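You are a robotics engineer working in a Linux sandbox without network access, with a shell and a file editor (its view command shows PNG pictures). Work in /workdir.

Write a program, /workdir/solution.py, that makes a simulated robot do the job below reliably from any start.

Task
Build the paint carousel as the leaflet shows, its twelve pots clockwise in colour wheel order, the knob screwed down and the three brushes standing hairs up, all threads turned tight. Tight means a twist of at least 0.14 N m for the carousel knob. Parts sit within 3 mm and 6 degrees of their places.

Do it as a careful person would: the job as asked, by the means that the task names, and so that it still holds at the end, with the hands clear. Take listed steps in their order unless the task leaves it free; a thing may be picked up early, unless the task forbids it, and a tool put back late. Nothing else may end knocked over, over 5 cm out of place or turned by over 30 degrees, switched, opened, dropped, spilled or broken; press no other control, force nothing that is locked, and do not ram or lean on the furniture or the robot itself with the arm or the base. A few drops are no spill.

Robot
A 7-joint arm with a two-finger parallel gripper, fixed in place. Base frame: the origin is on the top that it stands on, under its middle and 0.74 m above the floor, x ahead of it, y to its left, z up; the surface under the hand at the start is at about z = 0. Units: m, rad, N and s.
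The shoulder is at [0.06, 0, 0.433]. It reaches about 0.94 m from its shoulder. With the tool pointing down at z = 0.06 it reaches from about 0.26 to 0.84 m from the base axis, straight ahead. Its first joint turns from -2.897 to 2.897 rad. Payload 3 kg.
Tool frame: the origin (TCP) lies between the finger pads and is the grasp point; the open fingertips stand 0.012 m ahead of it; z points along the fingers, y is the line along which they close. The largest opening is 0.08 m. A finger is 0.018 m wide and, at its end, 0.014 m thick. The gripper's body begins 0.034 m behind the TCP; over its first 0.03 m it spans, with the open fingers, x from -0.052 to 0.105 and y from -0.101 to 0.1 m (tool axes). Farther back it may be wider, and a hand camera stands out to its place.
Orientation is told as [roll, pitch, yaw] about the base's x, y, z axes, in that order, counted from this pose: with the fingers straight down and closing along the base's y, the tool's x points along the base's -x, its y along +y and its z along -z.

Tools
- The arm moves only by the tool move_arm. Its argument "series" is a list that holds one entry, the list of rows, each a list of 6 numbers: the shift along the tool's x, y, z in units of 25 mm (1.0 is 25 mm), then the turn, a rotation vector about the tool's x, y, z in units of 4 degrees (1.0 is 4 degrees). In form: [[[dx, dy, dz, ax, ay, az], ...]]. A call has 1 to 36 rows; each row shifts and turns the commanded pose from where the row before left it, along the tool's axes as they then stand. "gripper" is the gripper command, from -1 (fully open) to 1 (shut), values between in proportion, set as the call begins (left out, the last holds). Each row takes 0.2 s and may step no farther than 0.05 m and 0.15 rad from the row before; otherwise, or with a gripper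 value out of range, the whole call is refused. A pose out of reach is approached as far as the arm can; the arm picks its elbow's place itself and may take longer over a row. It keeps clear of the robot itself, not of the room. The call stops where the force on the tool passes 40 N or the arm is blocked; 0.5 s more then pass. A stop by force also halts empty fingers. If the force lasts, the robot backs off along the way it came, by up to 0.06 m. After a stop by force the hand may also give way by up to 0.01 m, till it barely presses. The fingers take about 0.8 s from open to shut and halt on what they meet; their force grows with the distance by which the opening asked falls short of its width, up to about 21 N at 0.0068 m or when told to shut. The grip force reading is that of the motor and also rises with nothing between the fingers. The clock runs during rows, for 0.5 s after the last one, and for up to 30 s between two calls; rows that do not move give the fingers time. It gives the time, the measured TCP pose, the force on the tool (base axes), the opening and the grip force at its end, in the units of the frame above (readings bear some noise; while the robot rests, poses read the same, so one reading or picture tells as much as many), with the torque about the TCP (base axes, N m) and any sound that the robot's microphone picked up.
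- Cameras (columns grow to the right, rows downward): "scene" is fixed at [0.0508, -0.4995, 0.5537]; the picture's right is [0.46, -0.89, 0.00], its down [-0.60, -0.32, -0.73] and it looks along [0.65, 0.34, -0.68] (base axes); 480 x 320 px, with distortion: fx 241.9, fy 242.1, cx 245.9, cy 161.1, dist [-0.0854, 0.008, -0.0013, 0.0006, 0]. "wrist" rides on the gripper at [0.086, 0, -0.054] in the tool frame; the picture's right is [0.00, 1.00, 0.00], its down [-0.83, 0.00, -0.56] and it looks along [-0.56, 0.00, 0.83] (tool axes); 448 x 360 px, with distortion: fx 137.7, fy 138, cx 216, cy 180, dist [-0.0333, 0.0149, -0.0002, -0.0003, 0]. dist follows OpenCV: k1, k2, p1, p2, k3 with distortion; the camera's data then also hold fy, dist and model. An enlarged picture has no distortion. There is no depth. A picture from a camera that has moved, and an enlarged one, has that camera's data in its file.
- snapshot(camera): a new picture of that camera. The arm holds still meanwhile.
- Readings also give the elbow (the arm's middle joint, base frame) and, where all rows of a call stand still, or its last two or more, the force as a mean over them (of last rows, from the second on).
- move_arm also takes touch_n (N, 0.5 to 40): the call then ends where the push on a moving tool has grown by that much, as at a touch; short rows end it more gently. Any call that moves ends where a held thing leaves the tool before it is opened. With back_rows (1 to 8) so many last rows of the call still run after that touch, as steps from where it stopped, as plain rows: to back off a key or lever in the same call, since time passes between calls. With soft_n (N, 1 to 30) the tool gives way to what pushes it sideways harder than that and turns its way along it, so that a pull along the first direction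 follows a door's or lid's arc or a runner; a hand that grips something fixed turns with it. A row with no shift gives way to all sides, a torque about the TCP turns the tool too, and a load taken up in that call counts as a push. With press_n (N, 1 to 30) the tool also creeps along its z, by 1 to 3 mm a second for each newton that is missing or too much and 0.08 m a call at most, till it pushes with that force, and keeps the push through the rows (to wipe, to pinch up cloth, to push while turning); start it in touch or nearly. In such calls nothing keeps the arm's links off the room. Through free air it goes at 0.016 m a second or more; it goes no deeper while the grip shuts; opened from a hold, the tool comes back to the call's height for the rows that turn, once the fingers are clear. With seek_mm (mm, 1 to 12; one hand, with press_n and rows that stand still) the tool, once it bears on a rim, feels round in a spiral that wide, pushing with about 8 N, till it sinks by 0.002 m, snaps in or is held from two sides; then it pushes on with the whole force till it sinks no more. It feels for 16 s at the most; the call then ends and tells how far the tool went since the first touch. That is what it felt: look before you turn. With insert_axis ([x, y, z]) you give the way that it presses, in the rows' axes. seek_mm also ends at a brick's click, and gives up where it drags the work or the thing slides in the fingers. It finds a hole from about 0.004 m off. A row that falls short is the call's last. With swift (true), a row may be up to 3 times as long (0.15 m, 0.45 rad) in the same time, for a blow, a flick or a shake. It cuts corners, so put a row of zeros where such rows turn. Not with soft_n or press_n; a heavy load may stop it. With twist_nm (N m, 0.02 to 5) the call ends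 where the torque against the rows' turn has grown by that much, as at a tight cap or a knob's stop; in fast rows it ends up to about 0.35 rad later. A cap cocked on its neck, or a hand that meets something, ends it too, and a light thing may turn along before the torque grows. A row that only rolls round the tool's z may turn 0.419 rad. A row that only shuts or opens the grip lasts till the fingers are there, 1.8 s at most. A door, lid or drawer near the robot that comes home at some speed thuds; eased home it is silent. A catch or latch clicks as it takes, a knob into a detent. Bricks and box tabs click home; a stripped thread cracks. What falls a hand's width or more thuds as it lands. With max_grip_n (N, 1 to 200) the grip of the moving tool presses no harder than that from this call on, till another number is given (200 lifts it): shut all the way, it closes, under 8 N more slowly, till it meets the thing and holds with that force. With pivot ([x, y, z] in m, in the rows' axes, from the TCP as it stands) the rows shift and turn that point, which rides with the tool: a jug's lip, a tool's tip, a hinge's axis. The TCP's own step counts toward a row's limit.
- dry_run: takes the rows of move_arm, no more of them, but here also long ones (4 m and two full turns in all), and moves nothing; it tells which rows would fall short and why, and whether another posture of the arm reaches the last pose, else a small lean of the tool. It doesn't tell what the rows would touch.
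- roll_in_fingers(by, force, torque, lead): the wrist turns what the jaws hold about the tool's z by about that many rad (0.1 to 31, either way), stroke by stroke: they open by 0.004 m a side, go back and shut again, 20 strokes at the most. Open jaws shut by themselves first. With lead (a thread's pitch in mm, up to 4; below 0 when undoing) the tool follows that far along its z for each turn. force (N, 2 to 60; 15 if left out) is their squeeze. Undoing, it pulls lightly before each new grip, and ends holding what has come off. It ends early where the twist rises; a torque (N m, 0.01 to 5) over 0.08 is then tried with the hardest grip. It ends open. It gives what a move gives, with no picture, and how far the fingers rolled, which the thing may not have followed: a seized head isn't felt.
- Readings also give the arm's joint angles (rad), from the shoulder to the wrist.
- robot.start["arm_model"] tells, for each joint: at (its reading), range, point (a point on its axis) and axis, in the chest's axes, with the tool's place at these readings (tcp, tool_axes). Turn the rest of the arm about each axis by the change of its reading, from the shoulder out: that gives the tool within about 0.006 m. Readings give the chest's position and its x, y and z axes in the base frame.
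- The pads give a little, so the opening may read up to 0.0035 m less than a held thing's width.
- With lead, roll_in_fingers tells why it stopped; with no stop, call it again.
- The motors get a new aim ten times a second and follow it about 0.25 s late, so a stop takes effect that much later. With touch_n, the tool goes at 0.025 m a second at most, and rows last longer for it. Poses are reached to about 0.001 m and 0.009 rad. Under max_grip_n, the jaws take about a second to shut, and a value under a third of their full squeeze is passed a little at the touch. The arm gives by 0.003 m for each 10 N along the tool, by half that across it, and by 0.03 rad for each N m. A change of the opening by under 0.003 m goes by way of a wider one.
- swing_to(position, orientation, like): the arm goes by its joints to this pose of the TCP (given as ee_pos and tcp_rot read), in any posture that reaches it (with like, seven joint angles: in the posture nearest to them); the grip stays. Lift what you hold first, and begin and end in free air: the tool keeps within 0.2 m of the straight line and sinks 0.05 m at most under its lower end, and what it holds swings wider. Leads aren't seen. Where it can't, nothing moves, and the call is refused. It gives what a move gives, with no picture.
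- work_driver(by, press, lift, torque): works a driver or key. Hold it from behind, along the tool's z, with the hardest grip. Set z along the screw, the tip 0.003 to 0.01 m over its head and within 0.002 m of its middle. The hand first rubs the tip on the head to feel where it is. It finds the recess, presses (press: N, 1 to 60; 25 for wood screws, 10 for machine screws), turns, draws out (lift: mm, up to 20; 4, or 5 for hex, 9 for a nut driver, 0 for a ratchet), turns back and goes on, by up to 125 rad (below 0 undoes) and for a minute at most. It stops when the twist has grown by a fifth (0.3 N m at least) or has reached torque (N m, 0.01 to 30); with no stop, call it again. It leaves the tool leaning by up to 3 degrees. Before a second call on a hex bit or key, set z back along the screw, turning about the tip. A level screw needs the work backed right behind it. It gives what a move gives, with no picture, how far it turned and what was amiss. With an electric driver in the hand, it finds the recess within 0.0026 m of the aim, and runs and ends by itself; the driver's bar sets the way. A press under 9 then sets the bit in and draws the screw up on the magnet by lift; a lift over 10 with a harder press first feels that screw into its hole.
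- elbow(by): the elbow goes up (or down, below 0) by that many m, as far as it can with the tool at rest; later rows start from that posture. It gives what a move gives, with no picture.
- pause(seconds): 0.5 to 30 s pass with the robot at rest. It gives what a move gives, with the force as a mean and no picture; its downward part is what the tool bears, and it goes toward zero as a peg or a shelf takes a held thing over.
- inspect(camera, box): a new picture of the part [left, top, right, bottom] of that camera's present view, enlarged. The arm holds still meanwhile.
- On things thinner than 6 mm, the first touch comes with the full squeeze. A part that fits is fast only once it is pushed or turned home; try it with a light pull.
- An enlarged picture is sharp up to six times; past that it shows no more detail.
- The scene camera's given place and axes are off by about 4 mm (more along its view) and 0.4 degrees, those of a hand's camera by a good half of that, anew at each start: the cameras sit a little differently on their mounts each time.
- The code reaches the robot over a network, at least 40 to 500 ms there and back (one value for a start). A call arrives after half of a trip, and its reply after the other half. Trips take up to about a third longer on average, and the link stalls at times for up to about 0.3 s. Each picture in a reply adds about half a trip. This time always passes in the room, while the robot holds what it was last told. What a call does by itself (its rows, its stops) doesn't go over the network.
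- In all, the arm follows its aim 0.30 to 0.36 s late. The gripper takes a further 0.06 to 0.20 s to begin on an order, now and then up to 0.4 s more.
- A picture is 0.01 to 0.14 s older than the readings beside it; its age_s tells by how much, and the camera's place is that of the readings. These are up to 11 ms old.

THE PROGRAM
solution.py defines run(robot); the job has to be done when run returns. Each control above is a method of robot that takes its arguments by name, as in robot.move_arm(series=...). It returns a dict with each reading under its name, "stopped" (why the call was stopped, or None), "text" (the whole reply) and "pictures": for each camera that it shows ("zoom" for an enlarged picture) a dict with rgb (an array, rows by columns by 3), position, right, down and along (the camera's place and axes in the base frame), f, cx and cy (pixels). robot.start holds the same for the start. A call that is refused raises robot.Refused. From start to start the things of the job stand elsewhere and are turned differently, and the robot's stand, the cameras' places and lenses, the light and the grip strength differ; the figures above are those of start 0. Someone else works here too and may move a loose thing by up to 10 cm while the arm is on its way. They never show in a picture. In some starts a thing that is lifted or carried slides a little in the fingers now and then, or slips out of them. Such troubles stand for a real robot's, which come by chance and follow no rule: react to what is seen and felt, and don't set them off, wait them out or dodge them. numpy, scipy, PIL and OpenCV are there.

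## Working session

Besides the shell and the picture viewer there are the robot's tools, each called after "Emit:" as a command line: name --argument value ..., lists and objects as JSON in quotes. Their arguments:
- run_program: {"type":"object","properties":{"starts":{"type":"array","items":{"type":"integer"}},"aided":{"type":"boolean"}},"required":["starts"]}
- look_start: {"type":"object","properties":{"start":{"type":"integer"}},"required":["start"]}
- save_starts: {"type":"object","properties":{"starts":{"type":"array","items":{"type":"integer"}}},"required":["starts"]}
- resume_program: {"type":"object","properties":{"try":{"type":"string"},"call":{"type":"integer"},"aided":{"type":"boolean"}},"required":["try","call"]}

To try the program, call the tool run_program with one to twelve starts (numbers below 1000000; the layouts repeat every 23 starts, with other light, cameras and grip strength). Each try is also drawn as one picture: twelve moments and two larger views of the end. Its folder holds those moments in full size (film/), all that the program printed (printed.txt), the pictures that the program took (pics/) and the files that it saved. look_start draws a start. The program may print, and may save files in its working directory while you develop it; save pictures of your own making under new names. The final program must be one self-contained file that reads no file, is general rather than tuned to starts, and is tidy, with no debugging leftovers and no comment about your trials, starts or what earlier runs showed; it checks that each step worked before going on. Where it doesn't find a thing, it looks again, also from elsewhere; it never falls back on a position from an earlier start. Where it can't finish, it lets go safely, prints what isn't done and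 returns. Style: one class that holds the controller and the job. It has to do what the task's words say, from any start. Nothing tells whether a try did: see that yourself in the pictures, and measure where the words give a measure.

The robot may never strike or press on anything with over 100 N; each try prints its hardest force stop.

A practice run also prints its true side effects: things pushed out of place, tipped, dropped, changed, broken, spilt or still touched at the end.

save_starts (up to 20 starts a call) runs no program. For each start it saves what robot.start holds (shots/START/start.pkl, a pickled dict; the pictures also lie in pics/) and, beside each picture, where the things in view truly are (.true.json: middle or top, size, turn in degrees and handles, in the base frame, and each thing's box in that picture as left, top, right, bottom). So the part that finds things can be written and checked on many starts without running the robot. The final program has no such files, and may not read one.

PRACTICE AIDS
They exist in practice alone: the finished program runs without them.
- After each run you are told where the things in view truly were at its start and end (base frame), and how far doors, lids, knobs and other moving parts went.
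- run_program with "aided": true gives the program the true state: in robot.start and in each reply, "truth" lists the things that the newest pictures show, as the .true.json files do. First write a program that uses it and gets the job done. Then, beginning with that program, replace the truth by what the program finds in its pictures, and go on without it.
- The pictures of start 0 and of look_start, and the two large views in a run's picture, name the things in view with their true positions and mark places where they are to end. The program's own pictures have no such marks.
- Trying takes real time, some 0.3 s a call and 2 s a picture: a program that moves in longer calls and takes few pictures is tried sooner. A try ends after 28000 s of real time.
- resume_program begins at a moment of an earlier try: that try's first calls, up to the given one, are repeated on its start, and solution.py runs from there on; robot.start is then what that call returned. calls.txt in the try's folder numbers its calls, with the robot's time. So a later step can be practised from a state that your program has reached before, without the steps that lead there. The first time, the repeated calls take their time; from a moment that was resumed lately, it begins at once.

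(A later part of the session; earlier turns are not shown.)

```bash
cd /workdir; cat src/30_sight.py src/45_search.py
```

```text
    # ------------------------------------------------------------ seeing

    def make_view(self, picture):
        """A picture with its colours set by the table's, and what the hand hides in it."""
        rgb = picture["rgb"].astype(np.float32) + 1
        self.balance(rgb)
        axes = np.array([picture["right"], picture["down"], picture["along"]])
        view = Record(rgb=cv2.GaussianBlur(rgb * self.gain, (0, 0), .8), f=picture["f"],
                      centre=np.array([picture["cx"], picture["cy"]]),
                      position=np.array(picture["position"]),
                      axes=Rotation.from_matrix(axes).as_matrix())
        view.clear = np.zeros(rgb.shape[:2], np.uint8)
        view.clear[2:-2, 2:-2] = 1
        view.clear[np.arange(len(rgb)) > view.centre[1] + .72 * view.f] = 0
        tool = view.axes.T @ CAMERA_AXES
        fingers = (finger_points(self.opening) - CAMERA) @ tool.T + view.position
        for finger in np.split(fingers, 2):
            self.hide(view, finger, .0015 if self.lens.any() else .007)
        return view

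    def balance(self, rgb):
        """Follows the camera's exposure and cast by the colour of the green table."""
        pixels = rgb[::4, ::4].reshape(-1, 3)
        pixels = pixels[(pixels[:, 1] > 25) & (pixels.max(1) < 250)]
        tint = np.log(pixels[:, [0, 2]] / pixels[:, 1:2])
        if self.tint is None:
            green = tint[(tint[:, 0] < -.08) & (tint[:, 1] < 0) & (tint[:, 0] > -.7)]
            self.tint = np.median(green, 0)
        guess = self.tint
        for _ in range(3):
            table = np.linalg.norm(tint - guess, axis=1) < .1
            if table.sum() < rgb.size / 48 * .04:
                return
            guess = np.median(tint[table], 0)
        if np.linalg.norm(guess - self.tint) < .15:
            self.gain = TABLE_RGB / np.median(pixels[table], 0)

    def hide(self, view, points, margin=0.):
        """Marks the outline of these points as hidden in a view."""
        eye, axes = self.eye(view)
        depth = (points - eye) @ axes[2]
        if depth.min() > .005:
            hull = cv2.convexHull(np.int32(np.clip(self.project(view, points), -5000, 5000)))
            cv2.fillConvexPoly(view.clear, hull, 0)
            cv2.polylines(view.clear, [hull], True, 0, 1 + int(2 * margin * view.f / depth.mean()))

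    def eye(self, view, lens=None):
        """A view's true place and axes, given the camera's offset on its mount."""
        lens = self.lens if lens is None else lens
        return (view.position + lens[:3] @ view.axes,
                Rotation.from_rotvec(lens[3:]).as_matrix() @ view.axes)

    def project(self, view, points, lens=None):
        eye, axes = self.eye(view, lens)
        local = (points - eye) @ axes.T
        return local[..., :2] / np.maximum(local[..., 2:], 1e-3) * view.f + view.centre

    def chart(self, views, height, low, high, cell):
        """The views laid together on a level plane, as hue, saturation and value."""
        size = tuple(int(n) for n in np.ceil((np.asarray(high) - low) / cell))
        x, y = np.meshgrid(*[np.float32(low[k] + cell * np.arange(size[k])) for k in (0, 1)])
        total, weights = np.zeros(x.shape + (3,), np.float32), np.zeros_like(x)
        for view in views:
            eye, axes = self.eye(view)
            pinhole = np.array([[view.f, 0, view.centre[0]], [0, view.f, view.centre[1]], [0, 0, 1]])
            plane = axes @ np.c_[[cell, 0, 0], [0, cell, 0], np.r_[low, height] - eye]
            laid = cv2.warpPerspective(np.dstack([view.rgb, np.float32(view.clear)]), pinhole @ plane,
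                                       size, flags=cv2.INTER_LINEAR | cv2.WARP_INVERSE_MAP)
            dx, dy, dz = x - eye[0], y - eye[1], height - eye[2]
            ahead = dx * axes[2, 0] + dy * axes[2, 1] + dz * axes[2, 2] > 0
            weight = np.float32((laid[..., 3] > .99) * ahead * (view.f / (dx**2 + dy**2 + dz**2))**2)
            total += laid[..., :3] * weight[..., None]
            weights += weight
        seen = weights > 0
        rgb = np.where(seen[..., None], total / np.maximum(weights, 1e-6)[..., None], TABLE_RGB)
        return Record(rgb=rgb, hsv=cv2.cvtColor(rgb, cv2.COLOR_RGB2HSV), seen=seen, xy=np.dstack([x, y]))

    def map_room(self, views):
        """Finds the table's edges and the leaflet; walls stand at the edges behind it and to its left."""
        chart = self.chart(views, 0, (-.7, -1.2), (1.3, 1.2), .004)
        green = cv2.morphologyEx(np.uint8(is_table(chart.rgb) & chart.seen), cv2.MORPH_OPEN, np.ones((7, 7)))
        _, labels, stats, _ = cv2.connectedComponentsWithStats(green)
        points = chart.xy[labels == 1 + np.argmax(stats[1:, cv2.CC_STAT_AREA])]
        centre, size, angle = cv2.minAreaRect(points)
        self.table = box_planes(np.array(centre), np.radians(angle), np.array(size) / 2, 0, 0)[2:]
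        self.bounds = points.min(0) - .02, points.max(0) + .02
        paper = colour_match(chart.hsv, ((0, 360), (0, .17), (125, 400))) * self.on_table(chart.xy, .02)
        paper = cv2.morphologyEx(np.uint8(paper > .5), cv2.MORPH_CLOSE, np.ones((5, 5)))
        paper = cv2.morphologyEx(paper, cv2.MORPH_OPEN, np.ones((3, 3)))
        _, labels, stats, _ = cv2.connectedComponentsWithStats(paper)
        sheet = chart.xy[labels == 1 + np.argmax(stats[1:, cv2.CC_STAT_AREA])]
        long_sides = self.table[int(size[0] > size[1])::2]
        rear = min(long_sides, key=lambda edge: edge[3] - edge[:2] @ sheet.mean(0))
        back, along = rear[:2], np.array([-rear[1], rear[0]])
        depth = sheet @ back
        front = np.percentile(depth, .5)
        ends = np.percentile(sheet[depth < front + .03] @ along, [.5, 99.5])
        self.leaflet = Record(middle=back * front + along * ends.mean(), back=back, along=along,
                              half=(LEAFLET.width + abs(LEAFLET.width - np.ptp(ends))) / 2)
        side = max(self.table, key=lambda edge: edge[:2] @ along)
        self.walls = [edge + [0, 0, 0, .002] for edge in (rear, side)]

    def on_table(self, xy, margin=0.):
        return (xy @ self.table[:, :2].T - self.table[:, 3] < -margin).all(-1)

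    def open_ground(self, xy):
        """Where on the table a loose thing can be."""
        offset = xy - self.leaflet.middle
        behind = ((offset @ self.leaflet.back > -.005)
                  & (np.abs(offset @ self.leaflet.along) < self.leaflet.half))
        under = ((xy > np.add(STAND.low[:2], .003)) & (xy < np.subtract(STAND.high[:2], .003))).all(-1)
        return self.on_table(xy, .005) & ~behind & ~under

    def find_rack(self, views):
        """Finds the brush rack, and with it the brushes that have not left it."""
        cell = .003
        chart = self.chart(views, RACK.top, *self.bounds, cell)
        match = colour_match(chart.hsv, RACK.colour)
        ground, best = self.open_ground(chart.xy), (0, None, None)
        if self.rack:
            ground &= np.linalg.norm(chart.xy - self.rack.xy, axis=-1) < .13
            if self.parts["turntable"].xy is not None:
                ground &= np.linalg.norm(chart.xy - self.parts["turntable"].xy, axis=-1) > .15
        grid = np.stack(np.meshgrid(*[np.arange(-32, 33) * cell] * 2), -1)
        for angle in np.radians(np.arange(0, 180, 4)):
            local = np.abs(grid @ np.c_[heading(angle), heading(angle + np.pi / 2)])
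            inside = (local < [.066, .017]).all(-1)
            around = (local < [.088, .042]).all(-1) & (local > [.072, .027]).any(-1)
            kernel = np.float32(inside / inside.sum() - around / around.sum())
            _, score, _, (i, j) = cv2.minMaxLoc(cv2.filter2D(match, -1, kernel) * ground)
            if score > best[0]:
                best = score, chart.xy[j, i].astype(float), angle
        score, xy, angle = best
        if score < .4:
            return
        if self.rack:
            angle = self.rack.angle + wrap(2 * (angle - self.rack.angle)) / 2
        holes, shifts = np.outer([-1, 0, 1], RACK.pitch * heading(angle)), []
        for brush, hole in zip(self.brushes, holes):
            found = not brush.handled and self.sharpen(views, changed(brush, xy=xy + hole, z=brush.shape.rest), .022)
            if found:
                self.adopt(brush, found)
                shifts.append(found.xy - xy - hole)
        if shifts or not self.rack or np.linalg.norm(xy - self.rack.xy) > .025:
            self.rack = Record(xy=xy + np.median(shifts or [0], 0), angle=angle)
            for brush, hole in zip(self.brushes, holes):
                brush.home = self.rack.xy + hole

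    def find_parts(self, views, parts, bounds=None, least=.25):
        """Shares the discs seen in these views out among standing parts: {name: xy} of those that show."""
        if not parts:
            return {}
        cell, charts, responses = .002, {}, []
        for part in parts:
            radius, height = part.shape.face
            height += part.z
            if height not in charts:
                charts[height] = self.chart(views, height, *(bounds or self.bounds), cell)
            chart = charts[height]
            responses.append(disc_response(colour_match(chart.hsv, part.colour), radius, cell))
        ground = self.open_ground(chart.xy)
        if self.rack:
            rack = box_planes(self.rack.xy, self.rack.angle, RACK.half, 0, 0)[2:]
            ground &= (chart.xy @ rack[:, :2].T - rack[:, 3]).max(-1) > .004
        known = ("loose",) if parts[0].state == "mounted" else ("loose", "mounted")
        for other in self.parts.values():
            if other.state in known and all(other is not part for part in parts):
                ground &= np.linalg.norm(chart.xy - other.xy, axis=-1) > other.shape.face[0] + .005
        responses = np.array(responses) * ground
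        spots = peaks(responses.max(0), len(parts) + 8, .034 / cell)
        spots = [(slice(max(j - 5, 0), j + 6), slice(max(i - 5, 0), i + 6)) for i, j in spots]
        scores = np.array([[response[spot].max() for spot in spots] for response in responses])
        found = {}
        for k, n in zip(*linear_sum_assignment(-scores)):
            if scores[k, n] > least:
                best = np.argmax(responses[k][spots[n]])
                found[parts[k].name] = chart.xy[spots[n]].reshape(-1, 2)[best].astype(float)
        return found

    def blobs(self, views, part, height, bounds, cell=.002):
        """Middles and long directions of the patches that have a part's colour, the likeliest first."""
        chart, form = self.chart(views, height, *bounds, cell), part.shape
        colour = HANDLE.colour if part.kind == "brush" else part.colour
        mask = np.uint8((colour_match(chart.hsv, colour) > .5) & self.on_table(chart.xy))
        for operation, size in ((cv2.MORPH_CLOSE, .004), (cv2.MORPH_OPEN, .004),
                                (cv2.MORPH_CLOSE, min(form.height / 2, .024))):
            mask = cv2.morphologyEx(mask, operation, np.ones((int(size / cell) | 1,) * 2))
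        count, labels = cv2.connectedComponents(mask)
        found = []
        for label in range(1, count):
            points = chart.xy[labels == label].astype(float)
            share = len(points) * cell**2 / (form.radius * max(1.4 * form.height, 3 * form.radius))
            if .2 < share < 6:
                middle, long_axis = points.mean(0), np.linalg.eigh(np.cov(points.T))[1][:, 1]
                cost = abs(np.log(share)) + (0 if part.xy is None else 3 * np.linalg.norm(middle - part.xy))
                found.append(Record(xy=middle, angle=np.arctan2(*long_axis[::-1]), cost=cost))
        return sorted(found, key=lambda blob: blob.cost)

    # ------------------------------------------------------------ looking for parts

    def survey(self, radius=.35):
        """Sweeps the camera over the table from high up."""
        def station(side):
            return np.r_[WAIST + radius * heading(side), .5, side, .08]

        self.follow(self.within_reach(self.line(self.pose, np.r_[self.tcp[:2], .44, self.pose[3:]]))[0])
        views = []
        for direction in (-1, 1):
            side = 0 if direction < 0 else .45
            while abs(side) < 1.9:
                if self.walls:
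                    try:
                        self.travel(station(side))
                    except RuntimeError:
                        break
                elif not self.follow(self.arc(self.pose, station(side), .04)):
                    break
                for box in ([0, 0, 448, 360], [122, 0, 310, 151], [142, 118, 290, 237]):
                    views.append(self.make_view(self.robot.inspect(camera="wrist", box=box)["pictures"]["zoom"]))
                green = is_table(views[-3].rgb[60:225])
                if (green[:, 250:] if direction > 0 else green[:, :182]).mean() < .04:
                    break
                side += direction * .45
        return views

    def find_all(self, views):
        """Finds the rack and all parts as they stand before the work begins."""
        self.rack = None
        for part in self.parts.values():
            part.state, part.xy = "lost", None
        self.find_rack(views)
        parts = [part for part in self.parts.values() if part.kind != "brush"]
        for large in (True, False):
            group = [part for part in parts if (part.shape.radius > .027) == large]
            for name, xy in self.find_parts(views, group).items():
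                guess = changed(self.parts[name], xy=xy)
                self.adopt(self.parts[name], name != "foot" and self.sharpen(views, guess) or guess)

    def get_bearings(self, attempt):
        """Maps the table, calibrates the camera, and maps it again with the calibrated camera."""
        views = self.survey((.35, .42)[attempt % 2])
        self.map_room(views)
        self.find_all(views)
        if "lost" in (self.foot.state, self.parts["block"].state) or not self.rack:
            raise RuntimeError("the foot, the brush block or the rack was not found")
        self.calibrate()
        self.map_room(views)
        self.fit_leaflet(views)
        self.find_all(views)
        if self.foot.state == "loose":
            self.foot.state = "mounted"

    def sits(self, part, xy, z, tolerance=.0025):
        """Looks at a place from the side, if need be from two; True if the part stands there."""
        form, turn = part.shape, self.pose[3] - bearing(self.pose)
        tolerance = .012 if part.kind == "brush" else tolerance
        for turn in (None, turn + (1.5 if turn < .8 else -1.5)):
            self.look_down(xy, z + form.height + .15 + form.radius / 2, 0, .12, turn)
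            view = self.snap(np.r_[xy, z + form.face[1]], form.radius + .025)
            found = self.locate([view], [changed(part, xy=xy, z=z, tilt=0.)], tolerance + .004, part.kind == "brush")
            if found and np.linalg.norm(found.xy - xy) < tolerance:
                return not self.is_overturned(view, found)
        return False

    def floors(self, part, xy):
        """The heights at which a part may rest at a place."""
        away = np.linalg.norm(xy - self.foot.xy)
        if self.parts["turntable"].state == "mounted" and away < SHAPES["turntable"].radius:
            return [POCKETS.rim, POCKETS.floor]
        if away < self.foot.shape.radius:
            return [.012, .018]
        return [0.] if part.kind == "brush" else sorted({0., part.shape.rest})

    def examine(self, part, xy):
        """Looks at a patch of a part's colour from above and from the side; True if it is that part."""
        form, floors, views = part.shape, self.floors(part, xy), []
        level, size = floors[0] + min(form.radius, form.height / 2), max(form.radius, form.height * .6) + .025
        for back, lean in ((0, .35), (.11, 0)):
            self.look_down(xy, level + .12 + size, lean, back)
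            views.append(self.snap(np.r_[xy, level], size))
            self.hide_others(views[-1], part)
            if not back:
                blobs = self.blobs(views, changed(part, xy=xy), level, (xy - size, xy + size), .001)
                if not blobs:
                    return False
                xy = blobs[0].xy
        facings = blobs[0].angle + np.arange(24) * np.pi / 12
        if part.kind == "brush":
            stances = [(tilt, facing) for tilt in (1.57, 1.4, 1.25, 1.1) for facing in facings[::12]]
            shift = (form.height - HANDLE.length) / 2
        else:
            stances, shift = [(0., 0.)] + [(np.pi / 2, facing) for facing in facings if form.height > form.radius], 0
            stances += [(np.pi, 0.)] * (part.kind == "knob")
        found = self.locate(views, [changed(part, xy=xy + shift * np.sin(tilt) * heading(facing), z=z, tilt=tilt,
                                            facing=facing) for tilt, facing in stances for z in floors], .012, True)
        if not found:
            return False
        self.adopt(part, found)
        if form.printed and part.tilt > 1:
            self.look_down(part.xy, part.z + .17, 0, .11, .8 + wrap(part.facing + np.pi - bearing(part.xy) - .8))
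            if self.is_overturned(self.snap(np.r_[part.xy, level], size), part):
                part.tilt, part.facing = np.pi - part.tilt, part.facing + np.pi
        elif not part.tilt and self.is_overturned(views[0], part):
            part.tilt = np.pi
        return True

    def is_overturned(self, view, part):
        """Whether the end taken for a part's top shows blank, though its top bears letters or holes."""
        (turn, shift), (radius, height) = part_frame(part), part.shape.face
        eye = (self.eye(view)[0] - shift) @ turn - [0, 0, height]
        if not part.shape.printed or eye[2] < .3 * np.linalg.norm(eye):
            return False
        face = np.vstack([circle([0, 0, height], radius * share, np.arange(60) * np.pi / 30)
                          for share in np.linspace(.35, .8, 8)]) @ turn.T + shift
        shades = cv2.remap(view.rgb.sum(2), np.float32(self.project(view, face))[None], None, cv2.INTER_LINEAR)
        return np.mean(np.abs(np.log(shades / np.median(shades))) > .2) < .03

    def find(self, part):
        """Looks for a lost part: where it may have settled, round its last place, then all over the table."""
        near = part.home if part.xy is None else part.xy
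        for xy, z, state in self.berths(part) if near is not None else ():
            if np.linalg.norm(xy - near) < .03 and self.sits(part, xy, z):
                self.adopt(part, changed(part, xy=xy, z=z, tilt=0.))
                part.state = state
                return
        for attempt in range(2 * (near is None), 4):
            if attempt < 2:
                self.look_down(near, .33, .35 * (1 - attempt), .12 * attempt, (None, 2.5)[attempt])
                views = [self.snap(), self.snap(np.r_[near, 0], .17)]
            else:
                views = self.survey((.35, .45)[attempt - 2])
            if part.kind == "brush":
                self.find_rack(views)
                if part.state != "lost":
                    return
            for view in views:
                self.hide_others(view, part)
            for blob in self.blobs(views, part, min(part.shape.radius, .02), self.bounds)[:4]:
                if self.examine(part, blob.xy):
                    return
        raise RuntimeError(f"the {part.name} is nowhere to be seen")

    def berths(self, part):
        """The holes and pegs that a part can drop into or onto: (xy, z, the state it then has)."""
        places = [] if part.home is None else [(part.home, part.shape.rest, "loose")]
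        if part.kind == "brush" and self.holes is not None:
            places += [(xy, BRUSH_HOLES.floor, "mounted") for xy in self.holes]
        elif part.kind == "pot" and self.pockets is not None:
            places.append((self.pockets[list(WHEEL).index(part.name)], POCKETS.floor, "mounted"))
        elif part.kind in SEATS and part.kind != "knob":
            places.append((self.foot.xy, SEATS[part.kind], "mounted"))
        return places
```

```bash
cd /workdir; sed -n 1,270p src/40_measure.py
```

```text
    # ------------------------------------------------------------ measuring

    def snap(self, points=None, margin=0.):
        """A wrist picture, enlarged about these points and a margin round them, or of the whole view."""
        size, optics = np.array([448, 360]), self.optics
        low, half = np.zeros(2), size / 2
        if points is not None:
            local = ((np.atleast_2d(points) - self.tcp) @ self.axes - CAMERA) @ CAMERA_AXES.T
            depth = np.maximum(local[:, 2:], .02)
            pixels = local[:, :2] / depth * optics["f"] + [optics["cx"], optics["cy"]]
            room = margin * np.linalg.norm(local, axis=1, keepdims=True) / depth**2 * optics["f"]
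            first, last = np.clip((pixels - room).min(0), 0, size), np.clip((pixels + room).max(0), 0, size)
            half = size / 2 * np.clip(((last - first) / size).max(), 1 / 6, 1)
            low = np.clip((first + last) / 2 - half, 0, size - 2 * half)
        box = [int(round(edge)) for edge in (*low, *(low + 2 * half))]
        return self.make_view(self.robot.inspect(camera="wrist", box=box)["pictures"]["zoom"])

    def edges(self, view, points, tangents, reach, lens=None):
        """The strongest edge across the outline near each point: pixels, normals, weights."""
        pixels = self.project(view, points, lens)
        along = self.project(view, points + 1e-4 * tangents, lens) - pixels
        along /= np.linalg.norm(along, axis=1, keepdims=True) + 1e-12
        normals = np.c_[along[:, 1], -along[:, 0]]
        steps = np.arange(-reach - 1, reach + 1.01, .5)
        profile = 0
        for shift in (-1, 0, 1):
            where = np.float32(pixels[:, None] + shift * along[:, None] + steps[:, None] * normals[:, None])
            profile += cv2.remap(view.rgb, where[..., 0], where[..., 1], cv2.INTER_LINEAR,
                                 borderMode=cv2.BORDER_REPLICATE) / 3
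        slope = np.linalg.norm(profile[:, 2:] - profile[:, :-2], axis=2) / (profile[:, 1:-1].mean(2) + 60)
        steps, rows = steps[1:-1], np.arange(len(points))
        best = 1 + np.argmax((slope * np.exp(-.5 * (steps / reach)**2))[:, 1:-1], 1)
        before, peak, after = (slope[rows, best + k] for k in (-1, 0, 1))
        offsets = steps[best] + .5 * np.clip(.5 * (before - after) / np.minimum(before - 2 * peak + after, -1e-9), -1, 1)
        index = np.int32(np.clip(pixels.round(), 0, np.array(view.clear.shape[::-1]) - 1))
        visible = view.clear[index[:, 1], index[:, 0]] > 0
        weights = visible * (peak >= before) * (peak >= after) * np.minimum(peak / .05, 1)
        return Record(pixels=pixels + offsets[:, None] * normals, normals=normals, weights=weights,
                      offsets=offsets, visible=visible)

    def edge_score(self, view, points, tangents, width):
        """How strongly the picture changes across each of many outlines, 0 to 1."""
        pixels = self.project(view, points)
        along = self.project(view, points + 1e-4 * tangents) - pixels
        across = along[..., ::-1] * [1, -1] / (np.linalg.norm(along, axis=-1, keepdims=True) + 1e-12)
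        width = max(1., width * view.f / np.linalg.norm(points.mean((0, 1)) - view.position))
        rgb = cv2.GaussianBlur(view.rgb, (0, 0), width / 2)
        left, right = (cv2.remap(rgb, np.float32(pixels + side * across), None, cv2.INTER_LINEAR,
                                 borderMode=cv2.BORDER_REPLICATE) for side in (-width, width))
        slope = np.linalg.norm(left - right, axis=-1) / ((left + right).mean(-1) / 2 + 60)
        visible = cv2.remap(view.clear, np.float32(pixels), None, cv2.INTER_NEAREST)
        return (np.tanh(slope / .25) * visible).sum(-1) / np.maximum(visible.sum(-1), .6 * points.shape[1])

    def fit(self, views, outlines, place, guess, reaches=(.002, .001, .0005), spread=None, free_lens=False):
        """Moves an outline onto the edges in the views.

        place(x) gives the outline's turn and shift for the unknowns x; with free_lens the last
        six of them are the camera's offset.  spread holds them near the guess.  Returns x and
        the share of the visible outline that lies on an edge.
        """
        x = guess = np.array(guess, float)

        def lens(x):
            return x[-6:] if free_lens else self.lens

        def posed(x):
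            turn, shift = place(x)
            return [(points @ turn.T + shift, tangents @ turn.T) for points, tangents in outlines]

        def find(x, reach):
            return [self.edges(view, points, tangents, max(2., round(reach * scale)), lens(x))
                    for view, (points, tangents), scale in zip(views, posed(x), scales)]

        def misses(x):
            rows = [((self.project(view, points, lens(x)) - edge.pixels) * edge.normals).sum(1) * edge.weights
                    for view, (points, _), edge in zip(views, posed(x), found)]
            return np.concatenate(rows + ([] if spread is None else [(x - guess) / spread]))

        scales = [view.f / np.linalg.norm(points.mean(0) - view.position)
                  for view, (points, _) in zip(views, posed(x))]
        for reach in reaches:
            found = find(x, reach)
            x = least_squares(misses, x, loss="cauchy", x_scale=1e-3, max_nfev=12,
                              f_scale=max(.6, reach * np.mean(scales) / 4)).x
        support = [np.sum(edge.weights * (np.abs(edge.offsets) < max(1.2, .0005 * scale)))
                   / max(edge.visible.sum(), 20) for edge, scale in zip(find(x, .001), scales)]
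        return x, min(support)

    def colour_share(self, view, part, turn, shifts):
        """For each shift of a part, how much of its upper side shows the part's colour there."""
        form, up, colour = part.shape, turn[2], part.colour
        if abs(up[2]) > (.99 if part.kind == "brush" else .7):
            patch = np.vstack([circle([0, 0, form.face[1] * (up[2] > 0)], form.face[0] * share,
                                      np.arange(count) * 2 * np.pi / count) for share, count in ((.5, 8), (.8, 16))])
        else:
            length, colour = (HANDLE.length, HANDLE.colour) if part.kind == "brush" else (form.height, colour)
            patch = np.vstack([circle([0, 0, z], form.grip[0], np.arctan2(up[1], up[0]) + np.array([-.5, 0, .5]))
                               for z in length * np.array([.06, .12, .3, .5, .7, .78, .86, .94])])
        pixels = np.float32(self.project(view, shifts[:, None] + patch @ turn.T))
        match = colour_match(cv2.cvtColor(view.rgb, cv2.COLOR_RGB2HSV), colour)
        match, visible = (cv2.remap(layer, pixels, None, cv2.INTER_NEAREST) for layer in (match, view.clear))
        return (match * visible).sum(1) / np.maximum(visible.sum(1), 10)

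    def outline_in(self, view, part):
        """A part's outline in a view, in its own frame; of a standing brush, the upper end alone."""
        turn, shift = part_frame(part)
        points, tangents = outline(part.shape, (self.eye(view)[0] - shift) @ turn)
        shown = points[:, 2] >= (.08 if part.kind == "brush" and not part.tilt else -1)
        return points[shown], tangents[shown]

    def slide_onto(self, views, part, window):
        """The part, shifted within a window to where edges and colour fit it best, with that score."""
        turn, shift = part_frame(part)
        steps = np.mgrid[-window:window:21j, -window:window:21j, :1].reshape(3, -1).T
        scores = 1
        for view in views:
            points, tangents = self.outline_in(view, part)
            colour = self.colour_share(view, part, turn, shift + steps)
            scores *= (colour > .3) * np.minimum(colour, .8) * self.edge_score(
                view, points @ turn.T + (shift + steps)[:, None], tangents @ turn.T, window / 10)
        return changed(part, xy=part.xy + steps[np.argmax(scores), :2], score=scores.max())

    def fit_part(self, views, part, reach, free):
        """The part as it best meets the edges, with its support; unless free, height and tilt are kept."""
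        form, (turn, shift) = part.shape, part_frame(part)
        half = np.array([0, 0, form.height / 2])

        def place(x):
            turned = Rotation.from_rotvec(x[3:]).as_matrix() @ turn
            return turned, shift + turn @ half + x[:3] - turned @ half

        spread = [1, 1, .001, .03, .03, .03] if free else [1, 1, 1e-7, 1e-6, 1e-6, .05 if part.tilt else 1e-6]
        x, support = self.fit(views, [self.outline_in(view, part) for view in views], place, np.zeros(6),
                              (reach,) * (1 + 2 * free) + (.001, .0005), spread)
        turned, moved = place(x)
        found = changed(part, xy=part.xy + x[:2], facing=np.arctan2(turned[1, 2], turned[0, 2]), score=support)
        if free:
            tilt = np.arccos(turned[2, 2].clip(-1, 1))
            z = moved[2] - stance(form, found.xy, 0, tilt)[1][2]
            square = round(tilt / (np.pi / 2)) * np.pi / 2
            found.tilt = square if abs(tilt - square) * max(form.radius, form.height / 2) < .002 else tilt
            found.z = part.z if z < part.z + .003 else z
        return found

    def locate(self, views, guesses, window=.012, free=False):
        """The best of some guesses at how a part stands or lies, made exact; None if none shows."""
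        guesses = sorted((self.slide_onto(views, guess, window) for guess in guesses), key=lambda guess: -guess.score)
        found = [self.fit_part(views, guess, max(window / 8, .0015), free) for guess in guesses[:6] if guess.score > 0]
        return max((part for part in found if part.score > .35), key=lambda part: part.score, default=None)

    @staticmethod
    def adopt(part, found):
        """Takes a measured place as the part's own."""
        part.xy, part.z, part.tilt, part.facing, part.state = found.xy, found.z, found.tilt, found.facing, "loose"
        if part.z == part.shape.rest > 0 and not part.tilt:
            part.home = part.xy

    def sharpen(self, views, part, window=.012):
        """The part as measured in the view that shows it best; None if it does not show there."""
        def quality(view):
            point = np.r_[part.xy, part.z + part.shape.face[1]]
            column, row = np.int32(self.project(view, point))
            shown = 0 <= row < len(view.clear) and 0 <= column < view.clear.shape[1] and view.clear[row, column]
            return shown * view.f / np.linalg.norm(point - view.position)**3

        return self.locate([max(views, key=quality)], [part], window)

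    def calibrate(self):
        """Finds the camera's offset on its mount from views all round the brush block."""
        block, views, places = self.parts["block"], [], []
        for k, turn in enumerate(np.linspace(-1.5, 3.2, 6)):
            lean, height, back = (.35, .17, 0) if k % 2 else (0, .27, .1)
            try:
                self.look_down(block.xy, height, lean, back, turn)
            except RuntimeError:
                continue
            view = self.snap(np.r_[block.xy, .04], .05)
            rough = self.find_parts([view], [block], (block.xy - .07, block.xy + .07))
            found = rough and self.locate([view], [changed(block, xy=rough["block"])])
            if found:
                views.append(view)
                places.append(found.xy)
        if len(views) < 4:
            raise RuntimeError("the brush block was not seen from enough sides")
        rim = ring_outline([[0, 0, block.shape.height]], block.shape.radius)
        x, support = self.fit(views, [rim] * len(views), lambda x: (np.eye(3), np.r_[x[:2], 0]),
                              np.r_[np.mean(places, 0), self.lens],
                              (.012, .008, .005, .003, .002, .001, .0005, .0005),
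                              np.r_[1, 1, [.004] * 3, [.006] * 3], free_lens=True)
        if support < .4:
            raise RuntimeError("the views of the brush block disagree")
        block.xy, self.lens = x[:2], x[2:]

    def fit_leaflet(self, views):
        """Fits the leaflet's lower and side edges exactly."""
        sheet = self.leaflet
        along, up = np.r_[sheet.along, 0], np.r_[LEAFLET.run * sheet.back, LEAFLET.top]
        steps = np.linspace(.04, .96, 40)[:, None]
        shown = joined(((steps - .5) * LEAFLET.width * along, np.tile(along, (40, 1))),
                       *[(side * LEAFLET.width * along + steps * up, np.tile(up, (40, 1))) for side in (-.5, .5)])

        def place(x):
            return turn_z(x[2]), np.r_[sheet.middle + x[0] * sheet.back + x[1] * sheet.along, 0]

        views = sorted(views, key=lambda view: np.linalg.norm(view.position[:2] - sheet.middle))[:12]
        starts = np.mgrid[-.012:.0121:.004, -.06:.0601:.004, :1].reshape(3, -1).T
        points = shown[0] + np.array([place(x)[1] for x in starts])[:, None]
        best = starts[np.argmax(sum(self.edge_score(view, points, shown[1], .004) for view in views))]
        x, _ = self.fit(views, [shown] * len(views), place, best, (.008, .005, .003, .002), (.01, .01, .02))
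        turn, shift = place(x)
        self.leaflet = Record(middle=shift[:2], back=turn[:2, :2] @ sheet.back, along=turn[:2, :2] @ sheet.along,
                              half=LEAFLET.width / 2 + .001)

    def follow_moves(self):
        """Looks round, and goes after any standing part that seems moved; True if the hand did go."""
        view = self.snap()
        self.hide_tall(view)
        middle, went = view.position[:2], False
        near = [part for part in self.standing() if np.linalg.norm(part.xy - middle) < .4 and part.z < .02]
        for name, xy in self.find_parts([view], near, (middle - .3, middle + .3), .6).items():
            part = self.parts[name]
            if (.015 < np.linalg.norm(xy - part.xy) < .15
                    and self.colour_share(view, part, np.eye(3), np.r_[part.xy, part.z][None]) < .3):
                self.look_down(xy, .3)
                close = self.snap(np.c_[[xy, part.xy], [part.z] * 2], part.shape.radius + .04)
                self.hide_tall(close)
                self.adopt(part, self.locate([close], [changed(part, xy=xy), part], .024) or part)
                went = True
        return went

    def hide_fixtures(self, view):
        """Hides the arm's stand and, once it is bare, the washer's peg in a view."""
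        self.hide(view, box_skin(STAND.low, STAND.high, 1))
        washer = self.parts["washer"]
        if washer.state == "mounted" and washer.home is not None:
            self.hide(view, ring_outline([[*washer.home, z] for z in (0, PEG.top)], PEG.radius)[0])

    def hide_brushes(self, view):
        """Hides the brushes that stand in the block."""
        for brush in self.brushes:
            if brush.state == "mounted":
                self.hide_part(view, brush)

    def hide_tall(self, view):
        """Hides the fixtures, the held part and the growing carousel in a view."""
        self.hide_fixtures(view)
        if self.held:
            self.hide(view, self.load() @ self.axes.T + self.tcp, .002)
        for part in self.parts.values():
            if part.state == "mounted":
                self.hide_part(view, part)

    def hide_part(self, view, part, above=-1.):
        """Hides those pieces of a part that reach above a height."""
        turn, shift = part_frame(part)
        for radius, z0, z1 in part.shape.solids:
            points = ring_outline([[0, 0, z0], [0, 0, z1]], radius + .002)[0] @ turn.T + shift
            if points[:, 2].max() > above:
                self.hide(view, points)

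    def hide_others(self, view, part):
        """Hides all that is known, bar one part and the broad discs that it may lie on."""
        sheet = self.leaflet
        self.hide_fixtures(view)
        self.hide(view, np.array([[*sheet.middle + side * sheet.half * sheet.along + up * LEAFLET.run * sheet.back,
                                   up * LEAFLET.top] for side in (-1, 1) for up in (0, 1)]))
        for other in self.parts.values():
            if other.state in ("loose", "mounted") and other is not part:
                self.hide_part(view, other, {"foot": .03, "turntable": other.z + .02}.get(other.kind, -1.))
```

```bash
cd /workdir; sed -n 271,485p src/40_measure.py
```

```text
    def measure_post(self):
        """Finds the post from above, and what now lies around it; searches wider if it has been moved."""
        foot = self.foot
        self.look_down(foot.xy, .3)
        if self.follow_moves():
            self.look_down(foot.xy, .3)
        xy = self.sight_post(foot.xy)
        for base in [self.parts[name] for name in ("block", "turntable", "foot")]:
            if xy is None and base.state == "mounted":
                found = self.find_parts([self.snap(np.r_[foot.xy, 0], .24)], [base], (foot.xy - .27, foot.xy + .27))
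                if found:
                    self.look_down(found[base.name], .3)
                    xy = self.sight_post(found[base.name])
        if xy is None:
            raise RuntimeError("the post does not show")
        shift = xy - foot.xy
        for part in self.parts.values():
            if part.state == "mounted":
                part.xy = part.xy + shift

    def sight_post(self, near):
        """The post's exact place near a guess, by its tip or by the block on it; None if it is not there."""
        block = self.parts["block"]
        marks = [(block.shape.radius, BRUSH_HOLES.rim)] if block.state == "mounted" else self.foot.shape.marks
        view = self.snap(np.r_[near, POST.top], marks[-1][0] + .016)
        points, tangents = joined(*[ring_outline([[0, 0, z]], radius) for radius, z in marks])
        shifts = np.mgrid[-.014:.014:.0005, -.014:.014:.0005, :1].reshape(3, -1).T + np.r_[near, 0]
        rough = shifts[np.argmax(self.edge_score(view, points + shifts[:, None], tangents, .0005))]
        xy, support = self.fit([view], [(points, tangents)], lambda x: (np.eye(3), np.r_[x, 0]), rough[:2],
                               (.0005, .0005))
        return xy if support > .5 else None

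    def measure_part(self, part):
        """Measures a part afresh: from where the hand waits over it or, failing that, from above."""
        turn, shift = part_frame(part)
        points = skin(part.shape) @ turn.T + shift
        for again in (False, True):
            if again:
                self.look_down(part.xy, points[:, 2].max() + .17, .2, .06)
            view = self.snap(points[points[:, 2] > points[:, 2].max() - .07], .016)
            if part.z < .02:
                self.hide_tall(view)
            found = self.locate([view], [part])
            if found:
                self.adopt(part, self.locate([view], [found]) or found)
                return
        part.state = "lost"
        raise RuntimeError(f"the {part.name} is not where it was")

    def view_held(self):
        """An enlarged picture of the held part, and a rule that gives its turn and shift for a hold."""
        part = self.held
        core = np.linalg.norm(skin(part.shape)[:, :2], axis=1) < .05
        view = self.snap(self.load()[core] @ self.axes.T + self.tcp, .014 if part.kind == "brush" else .009)
        tool = view.axes.T @ CAMERA_AXES
        tcp, tool = view.position - tool @ CAMERA, self.axes

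        def place(x):
            turn = tool @ tool_axes(0., x[3]).T
            return turn, tcp - turn @ x[:3]

        return view, place

    def learn_hold(self, resting):
        """Finds where a freshly gripped part is in the hand, and where exactly its edges show.

        If it does not show well where it still rests, that is left for later.
        """
        view, place = self.view_held()
        hold, (eye, axes) = self.hold, self.eye(view)
        x = np.r_[hold.offset, hold.lean]
        for _ in range(1 if resting else 2):
            turn, shift = place(x)
            points, tangents = outline(self.held.shape, (eye - shift) @ turn)
            x, support = self.search_hold(view, place, (points, tangents), x, resting)
        if resting and support < .45:
            return
        if support < .3:
            raise RuntimeError(f"the {self.held.name} does not sit properly in the hand")
        turn, shift = place(x)
        points = points @ turn.T + shift
        depth = (points - eye) @ axes[2] / view.f
        edge = self.edges(view, points, tangents @ turn.T, max(2., round(.0006 / depth.mean())))
        points += (edge.offsets * depth)[:, None] * edge.normals @ axes[:2]
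        self.hold = changed(hold, offset=x[:3], lean=x[3],
                            outline=(((points - shift) @ turn)[edge.weights > .5], tangents[edge.weights > .5]))

    def search_hold(self, view, place, shown, start, resting=False):
        """The offset and lean, near a start, at which the held part's outline meets its edges; and the support.

        While the part still rests on something, its height and tilt are known.
        """
        def doubt(change):
            return np.abs(change) @ [4, 0, 4, .2]

        if resting:
            level = np.array([np.cos(self.hold.tilt), 0, np.sin(self.hold.tilt), 0])
            changes, spread = np.outer(np.arange(-.004, .0041, .0005), level), np.abs(level) / 1e3 + [0, .0003, 0, 0]
        else:
            tilt = .4 * (self.held.kind in ("pot", "turntable"))
            changes = np.mgrid[-.009:.0121:.001, :1, -.006:.0121:.002, -tilt:tilt + .001:.08].reshape(4, -1).T
            spread = np.array([.003, .0003, .001, .01 if tilt else 1e-4])
        turns, shifts = map(np.array, zip(*map(place, start + changes)))
        turns = turns.transpose(0, 2, 1)
        scores = self.edge_score(view, shown[0] @ turns + shifts[:, None], shown[1] @ turns, .0007) - doubt(changes)
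        fits = [self.fit([view], [shown], place, start + change, (.001, .0005, .0005), spread + 1e-6)
                for change in changes[np.argsort(-scores)[:5]]]
        return max(fits, key=lambda fit: fit[1] - 2 * doubt(fit[0] - start))

    def measure_hold(self):
        """Measures how the held part now sits between the fingers; True if it has slid."""
        if self.held.kind == "brush":
            return self.measure_brush()
        if self.hold.outline is None:
            self.learn_hold(False)
            return True
        view, place = self.view_held()
        start = np.r_[self.hold.offset, self.hold.lean]
        x, support = self.fit([view], [self.hold.outline], place, start, (.0005,), (1, 1, 1e-7, 1e-6))
        if support > .7 and np.linalg.norm(x - start) < .0005:
            return False
        x, support = self.search_hold(view, place, self.hold.outline, start)
        if support < .4:
            raise RuntimeError(f"the {self.held.name} does not sit properly in the hand")
        self.hold = changed(self.hold, offset=x[:3], lean=x[3])
        return np.linalg.norm((x - start) * [1, 1, 1, self.held.shape.height / 2]) > .0007

    def measure_brush(self):
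        """As measure_hold, for a brush: by where its blue handle ends, as far as it is seen from the side."""
        view, place = self.view_held()
        self.hide_brushes(view)
        start = np.r_[self.hold.offset, self.hold.lean]
        turn, shift = place(start)
        eye = (self.eye(view)[0] - shift) @ turn
        strip = np.moveaxis(np.mgrid[:1, -.002:.002:9j, -.035:.13:.00025][:, 0], 0, -1)
        pixels = np.float32(self.project(view, strip @ turn.T + shift))
        match = colour_match(cv2.cvtColor(view.rgb, cv2.COLOR_RGB2HSV), HANDLE.colour)
        blue = cv2.remap(match, pixels, None, cv2.INTER_LINEAR).max(0) > .5
        shown = cv2.remap(view.clear, pixels, None, cv2.INTER_NEAREST).max(0) > 0
        runs = cv2.connectedComponents(cv2.morphologyEx(np.uint8(blue & shown), cv2.MORPH_CLOSE, np.ones((9, 1))))[1]
        run = np.flatnonzero(runs == np.argmax(np.bincount(runs[:, 0], runs[:, 0] > 0)))
        heights, ends = strip[0, :, 2], []

        def seen_at(point, x):
            """The height on the strip at which a point of the brush shows."""
            moved, offset = place(x)
            ray = (moved @ point + offset - shift) @ turn - eye
            return eye[2] - ray[2] * eye[0] / ray[0]

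        for index, radius, z in ((run[0], .0025, 0), (run[-1], .0052, HANDLE.length)):
            point = np.array([radius * np.sign(eye[0]), 0, z])
            if (abs(eye[0]) > .62 * abs(eye[2] - z) and shown[max(index - 6, 0):index + 7].all()
                    and abs(heights[index] - seen_at(point, start)) < .025):
                ends.append((point, heights[index]))
        x = least_squares(lambda x: np.r_[[(seen_at(point, x) - height) / .0006 for point, height in ends],
                                          (x - start) / [.0003, .0001, .004, .05]], start, x_scale=1e-3).x
        self.hold = changed(self.hold, offset=x[:3], lean=x[3])
        return np.linalg.norm(place(x)[1] - shift) > .001

    def fit_turned(self, view, shown, period):
        """The turn about the post at which an outline centred on it best meets the edges."""
        angles = np.arange(0, period, .0005 / np.linalg.norm(shown[0][:, :2], axis=1).mean())
        turns = np.array([turn_z(angle).T for angle in angles])
        return angles[np.argmax(self.edge_score(view, shown[0] @ turns + np.r_[self.foot.xy, 0],
                                                shown[1] @ turns, .0012))]

    def read_wheel(self):
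        """Looks down on the turntable: finds its pockets, and which pots sit in theirs."""
        self.look_down(self.foot.xy, .43 if any(brush.state == "mounted" for brush in self.brushes) else .3)
        view = self.snap(np.r_[self.foot.xy, .06], .135)
        self.hide_brushes(view)
        top, steps = POCKETS.floor + .046, -np.arange(12) * np.pi / 6
        chart = self.chart([view], top, self.foot.xy - .14, self.foot.xy + .14, .001)
        angles = np.radians(np.arange(360))
        cells = np.int32((.14 + POCKETS.ring * heading(angles)) / .001)
        shows = np.array([disc_response(colour_match(chart.hsv, pot.colour), .017, .001)[cells[:, 1], cells[:, 0]]
                          for pot in self.pots])
        mounted = np.array([pot.state == "mounted" for pot in self.pots])
        if mounted.any():
            total = sum(np.roll(shows[k], 30 * k) for k in np.flatnonzero(mounted))
            angle = angles[np.argmax(total)]
        else:
            pockets = ring_outline(circle([0, 0, POCKETS.rim], POCKETS.ring, steps), POCKETS.radius)
            angle = self.fit_turned(view, pockets, np.pi / 6) + steps
            angle = angle[np.argmax(heading(angle + .3) @ self.leaflet.back)]
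        own = np.int32(np.degrees(angle + steps).round()) % 360
        hidden = cv2.blur(np.float32(chart.seen), (30, 30))[cells[own, 1], cells[own, 0]] < .7
        seated = mounted & (hidden | (shows[np.arange(12), own] > .3))
        centres = circle([0, 0, 0], POCKETS.ring, steps)
        shown = joined(*[ring_outline([centre + [0, 0, top if full else POCKETS.rim]],
                                      .0165 if full else POCKETS.radius) for centre, full in zip(centres, seated)])
        x, support = self.fit([view], [shown], lambda x: (turn_z(x[2]), np.r_[x[:2], 0]),
                              np.r_[self.foot.xy, angle], (.003, .002, .001, .001))
        if support < .3 or np.linalg.norm(x[:2] - self.foot.xy) > .004:
            raise RuntimeError("the turntable's pockets do not show")
        self.pockets = x[:2] + POCKETS.ring * heading(x[2] + steps)
        for k in np.flatnonzero(mounted):
            self.pots[k].xy, self.pots[k].state = self.pockets[k], "mounted" if seated[k] else "lost"

    def read_block(self):
        """Looks down on the mounted block and finds its empty brush holes."""
        self.look_down(self.foot.xy, .3)
        view = self.snap(np.r_[self.foot.xy, BRUSH_HOLES.rim], .04)
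        self.hide_brushes(view)
        steps = np.arange(3) * 2 * np.pi / 3
        holes = ring_outline(circle([0, 0, BRUSH_HOLES.rim], BRUSH_HOLES.ring, steps), BRUSH_HOLES.radius)
        angle = self.fit_turned(view, holes, 2 * np.pi / 3)
        shown = joined(holes, ring_outline([[0, 0, BRUSH_HOLES.rim]], SHAPES["block"].radius))
        x, support = self.fit([view], [shown], lambda x: (turn_z(x[2]), np.r_[x[:2], 0]),
                              np.r_[self.foot.xy, angle])
        if support < .4 or np.linalg.norm(x[:2] - self.foot.xy) > .003:
            raise RuntimeError("the block's holes do not show")
        self.holes = [xy for xy in x[:2] + BRUSH_HOLES.ring * heading(x[2] + steps)
                      if all(np.linalg.norm(xy - brush.xy) > .015 for brush in self.brushes if brush.state == "mounted")]
```

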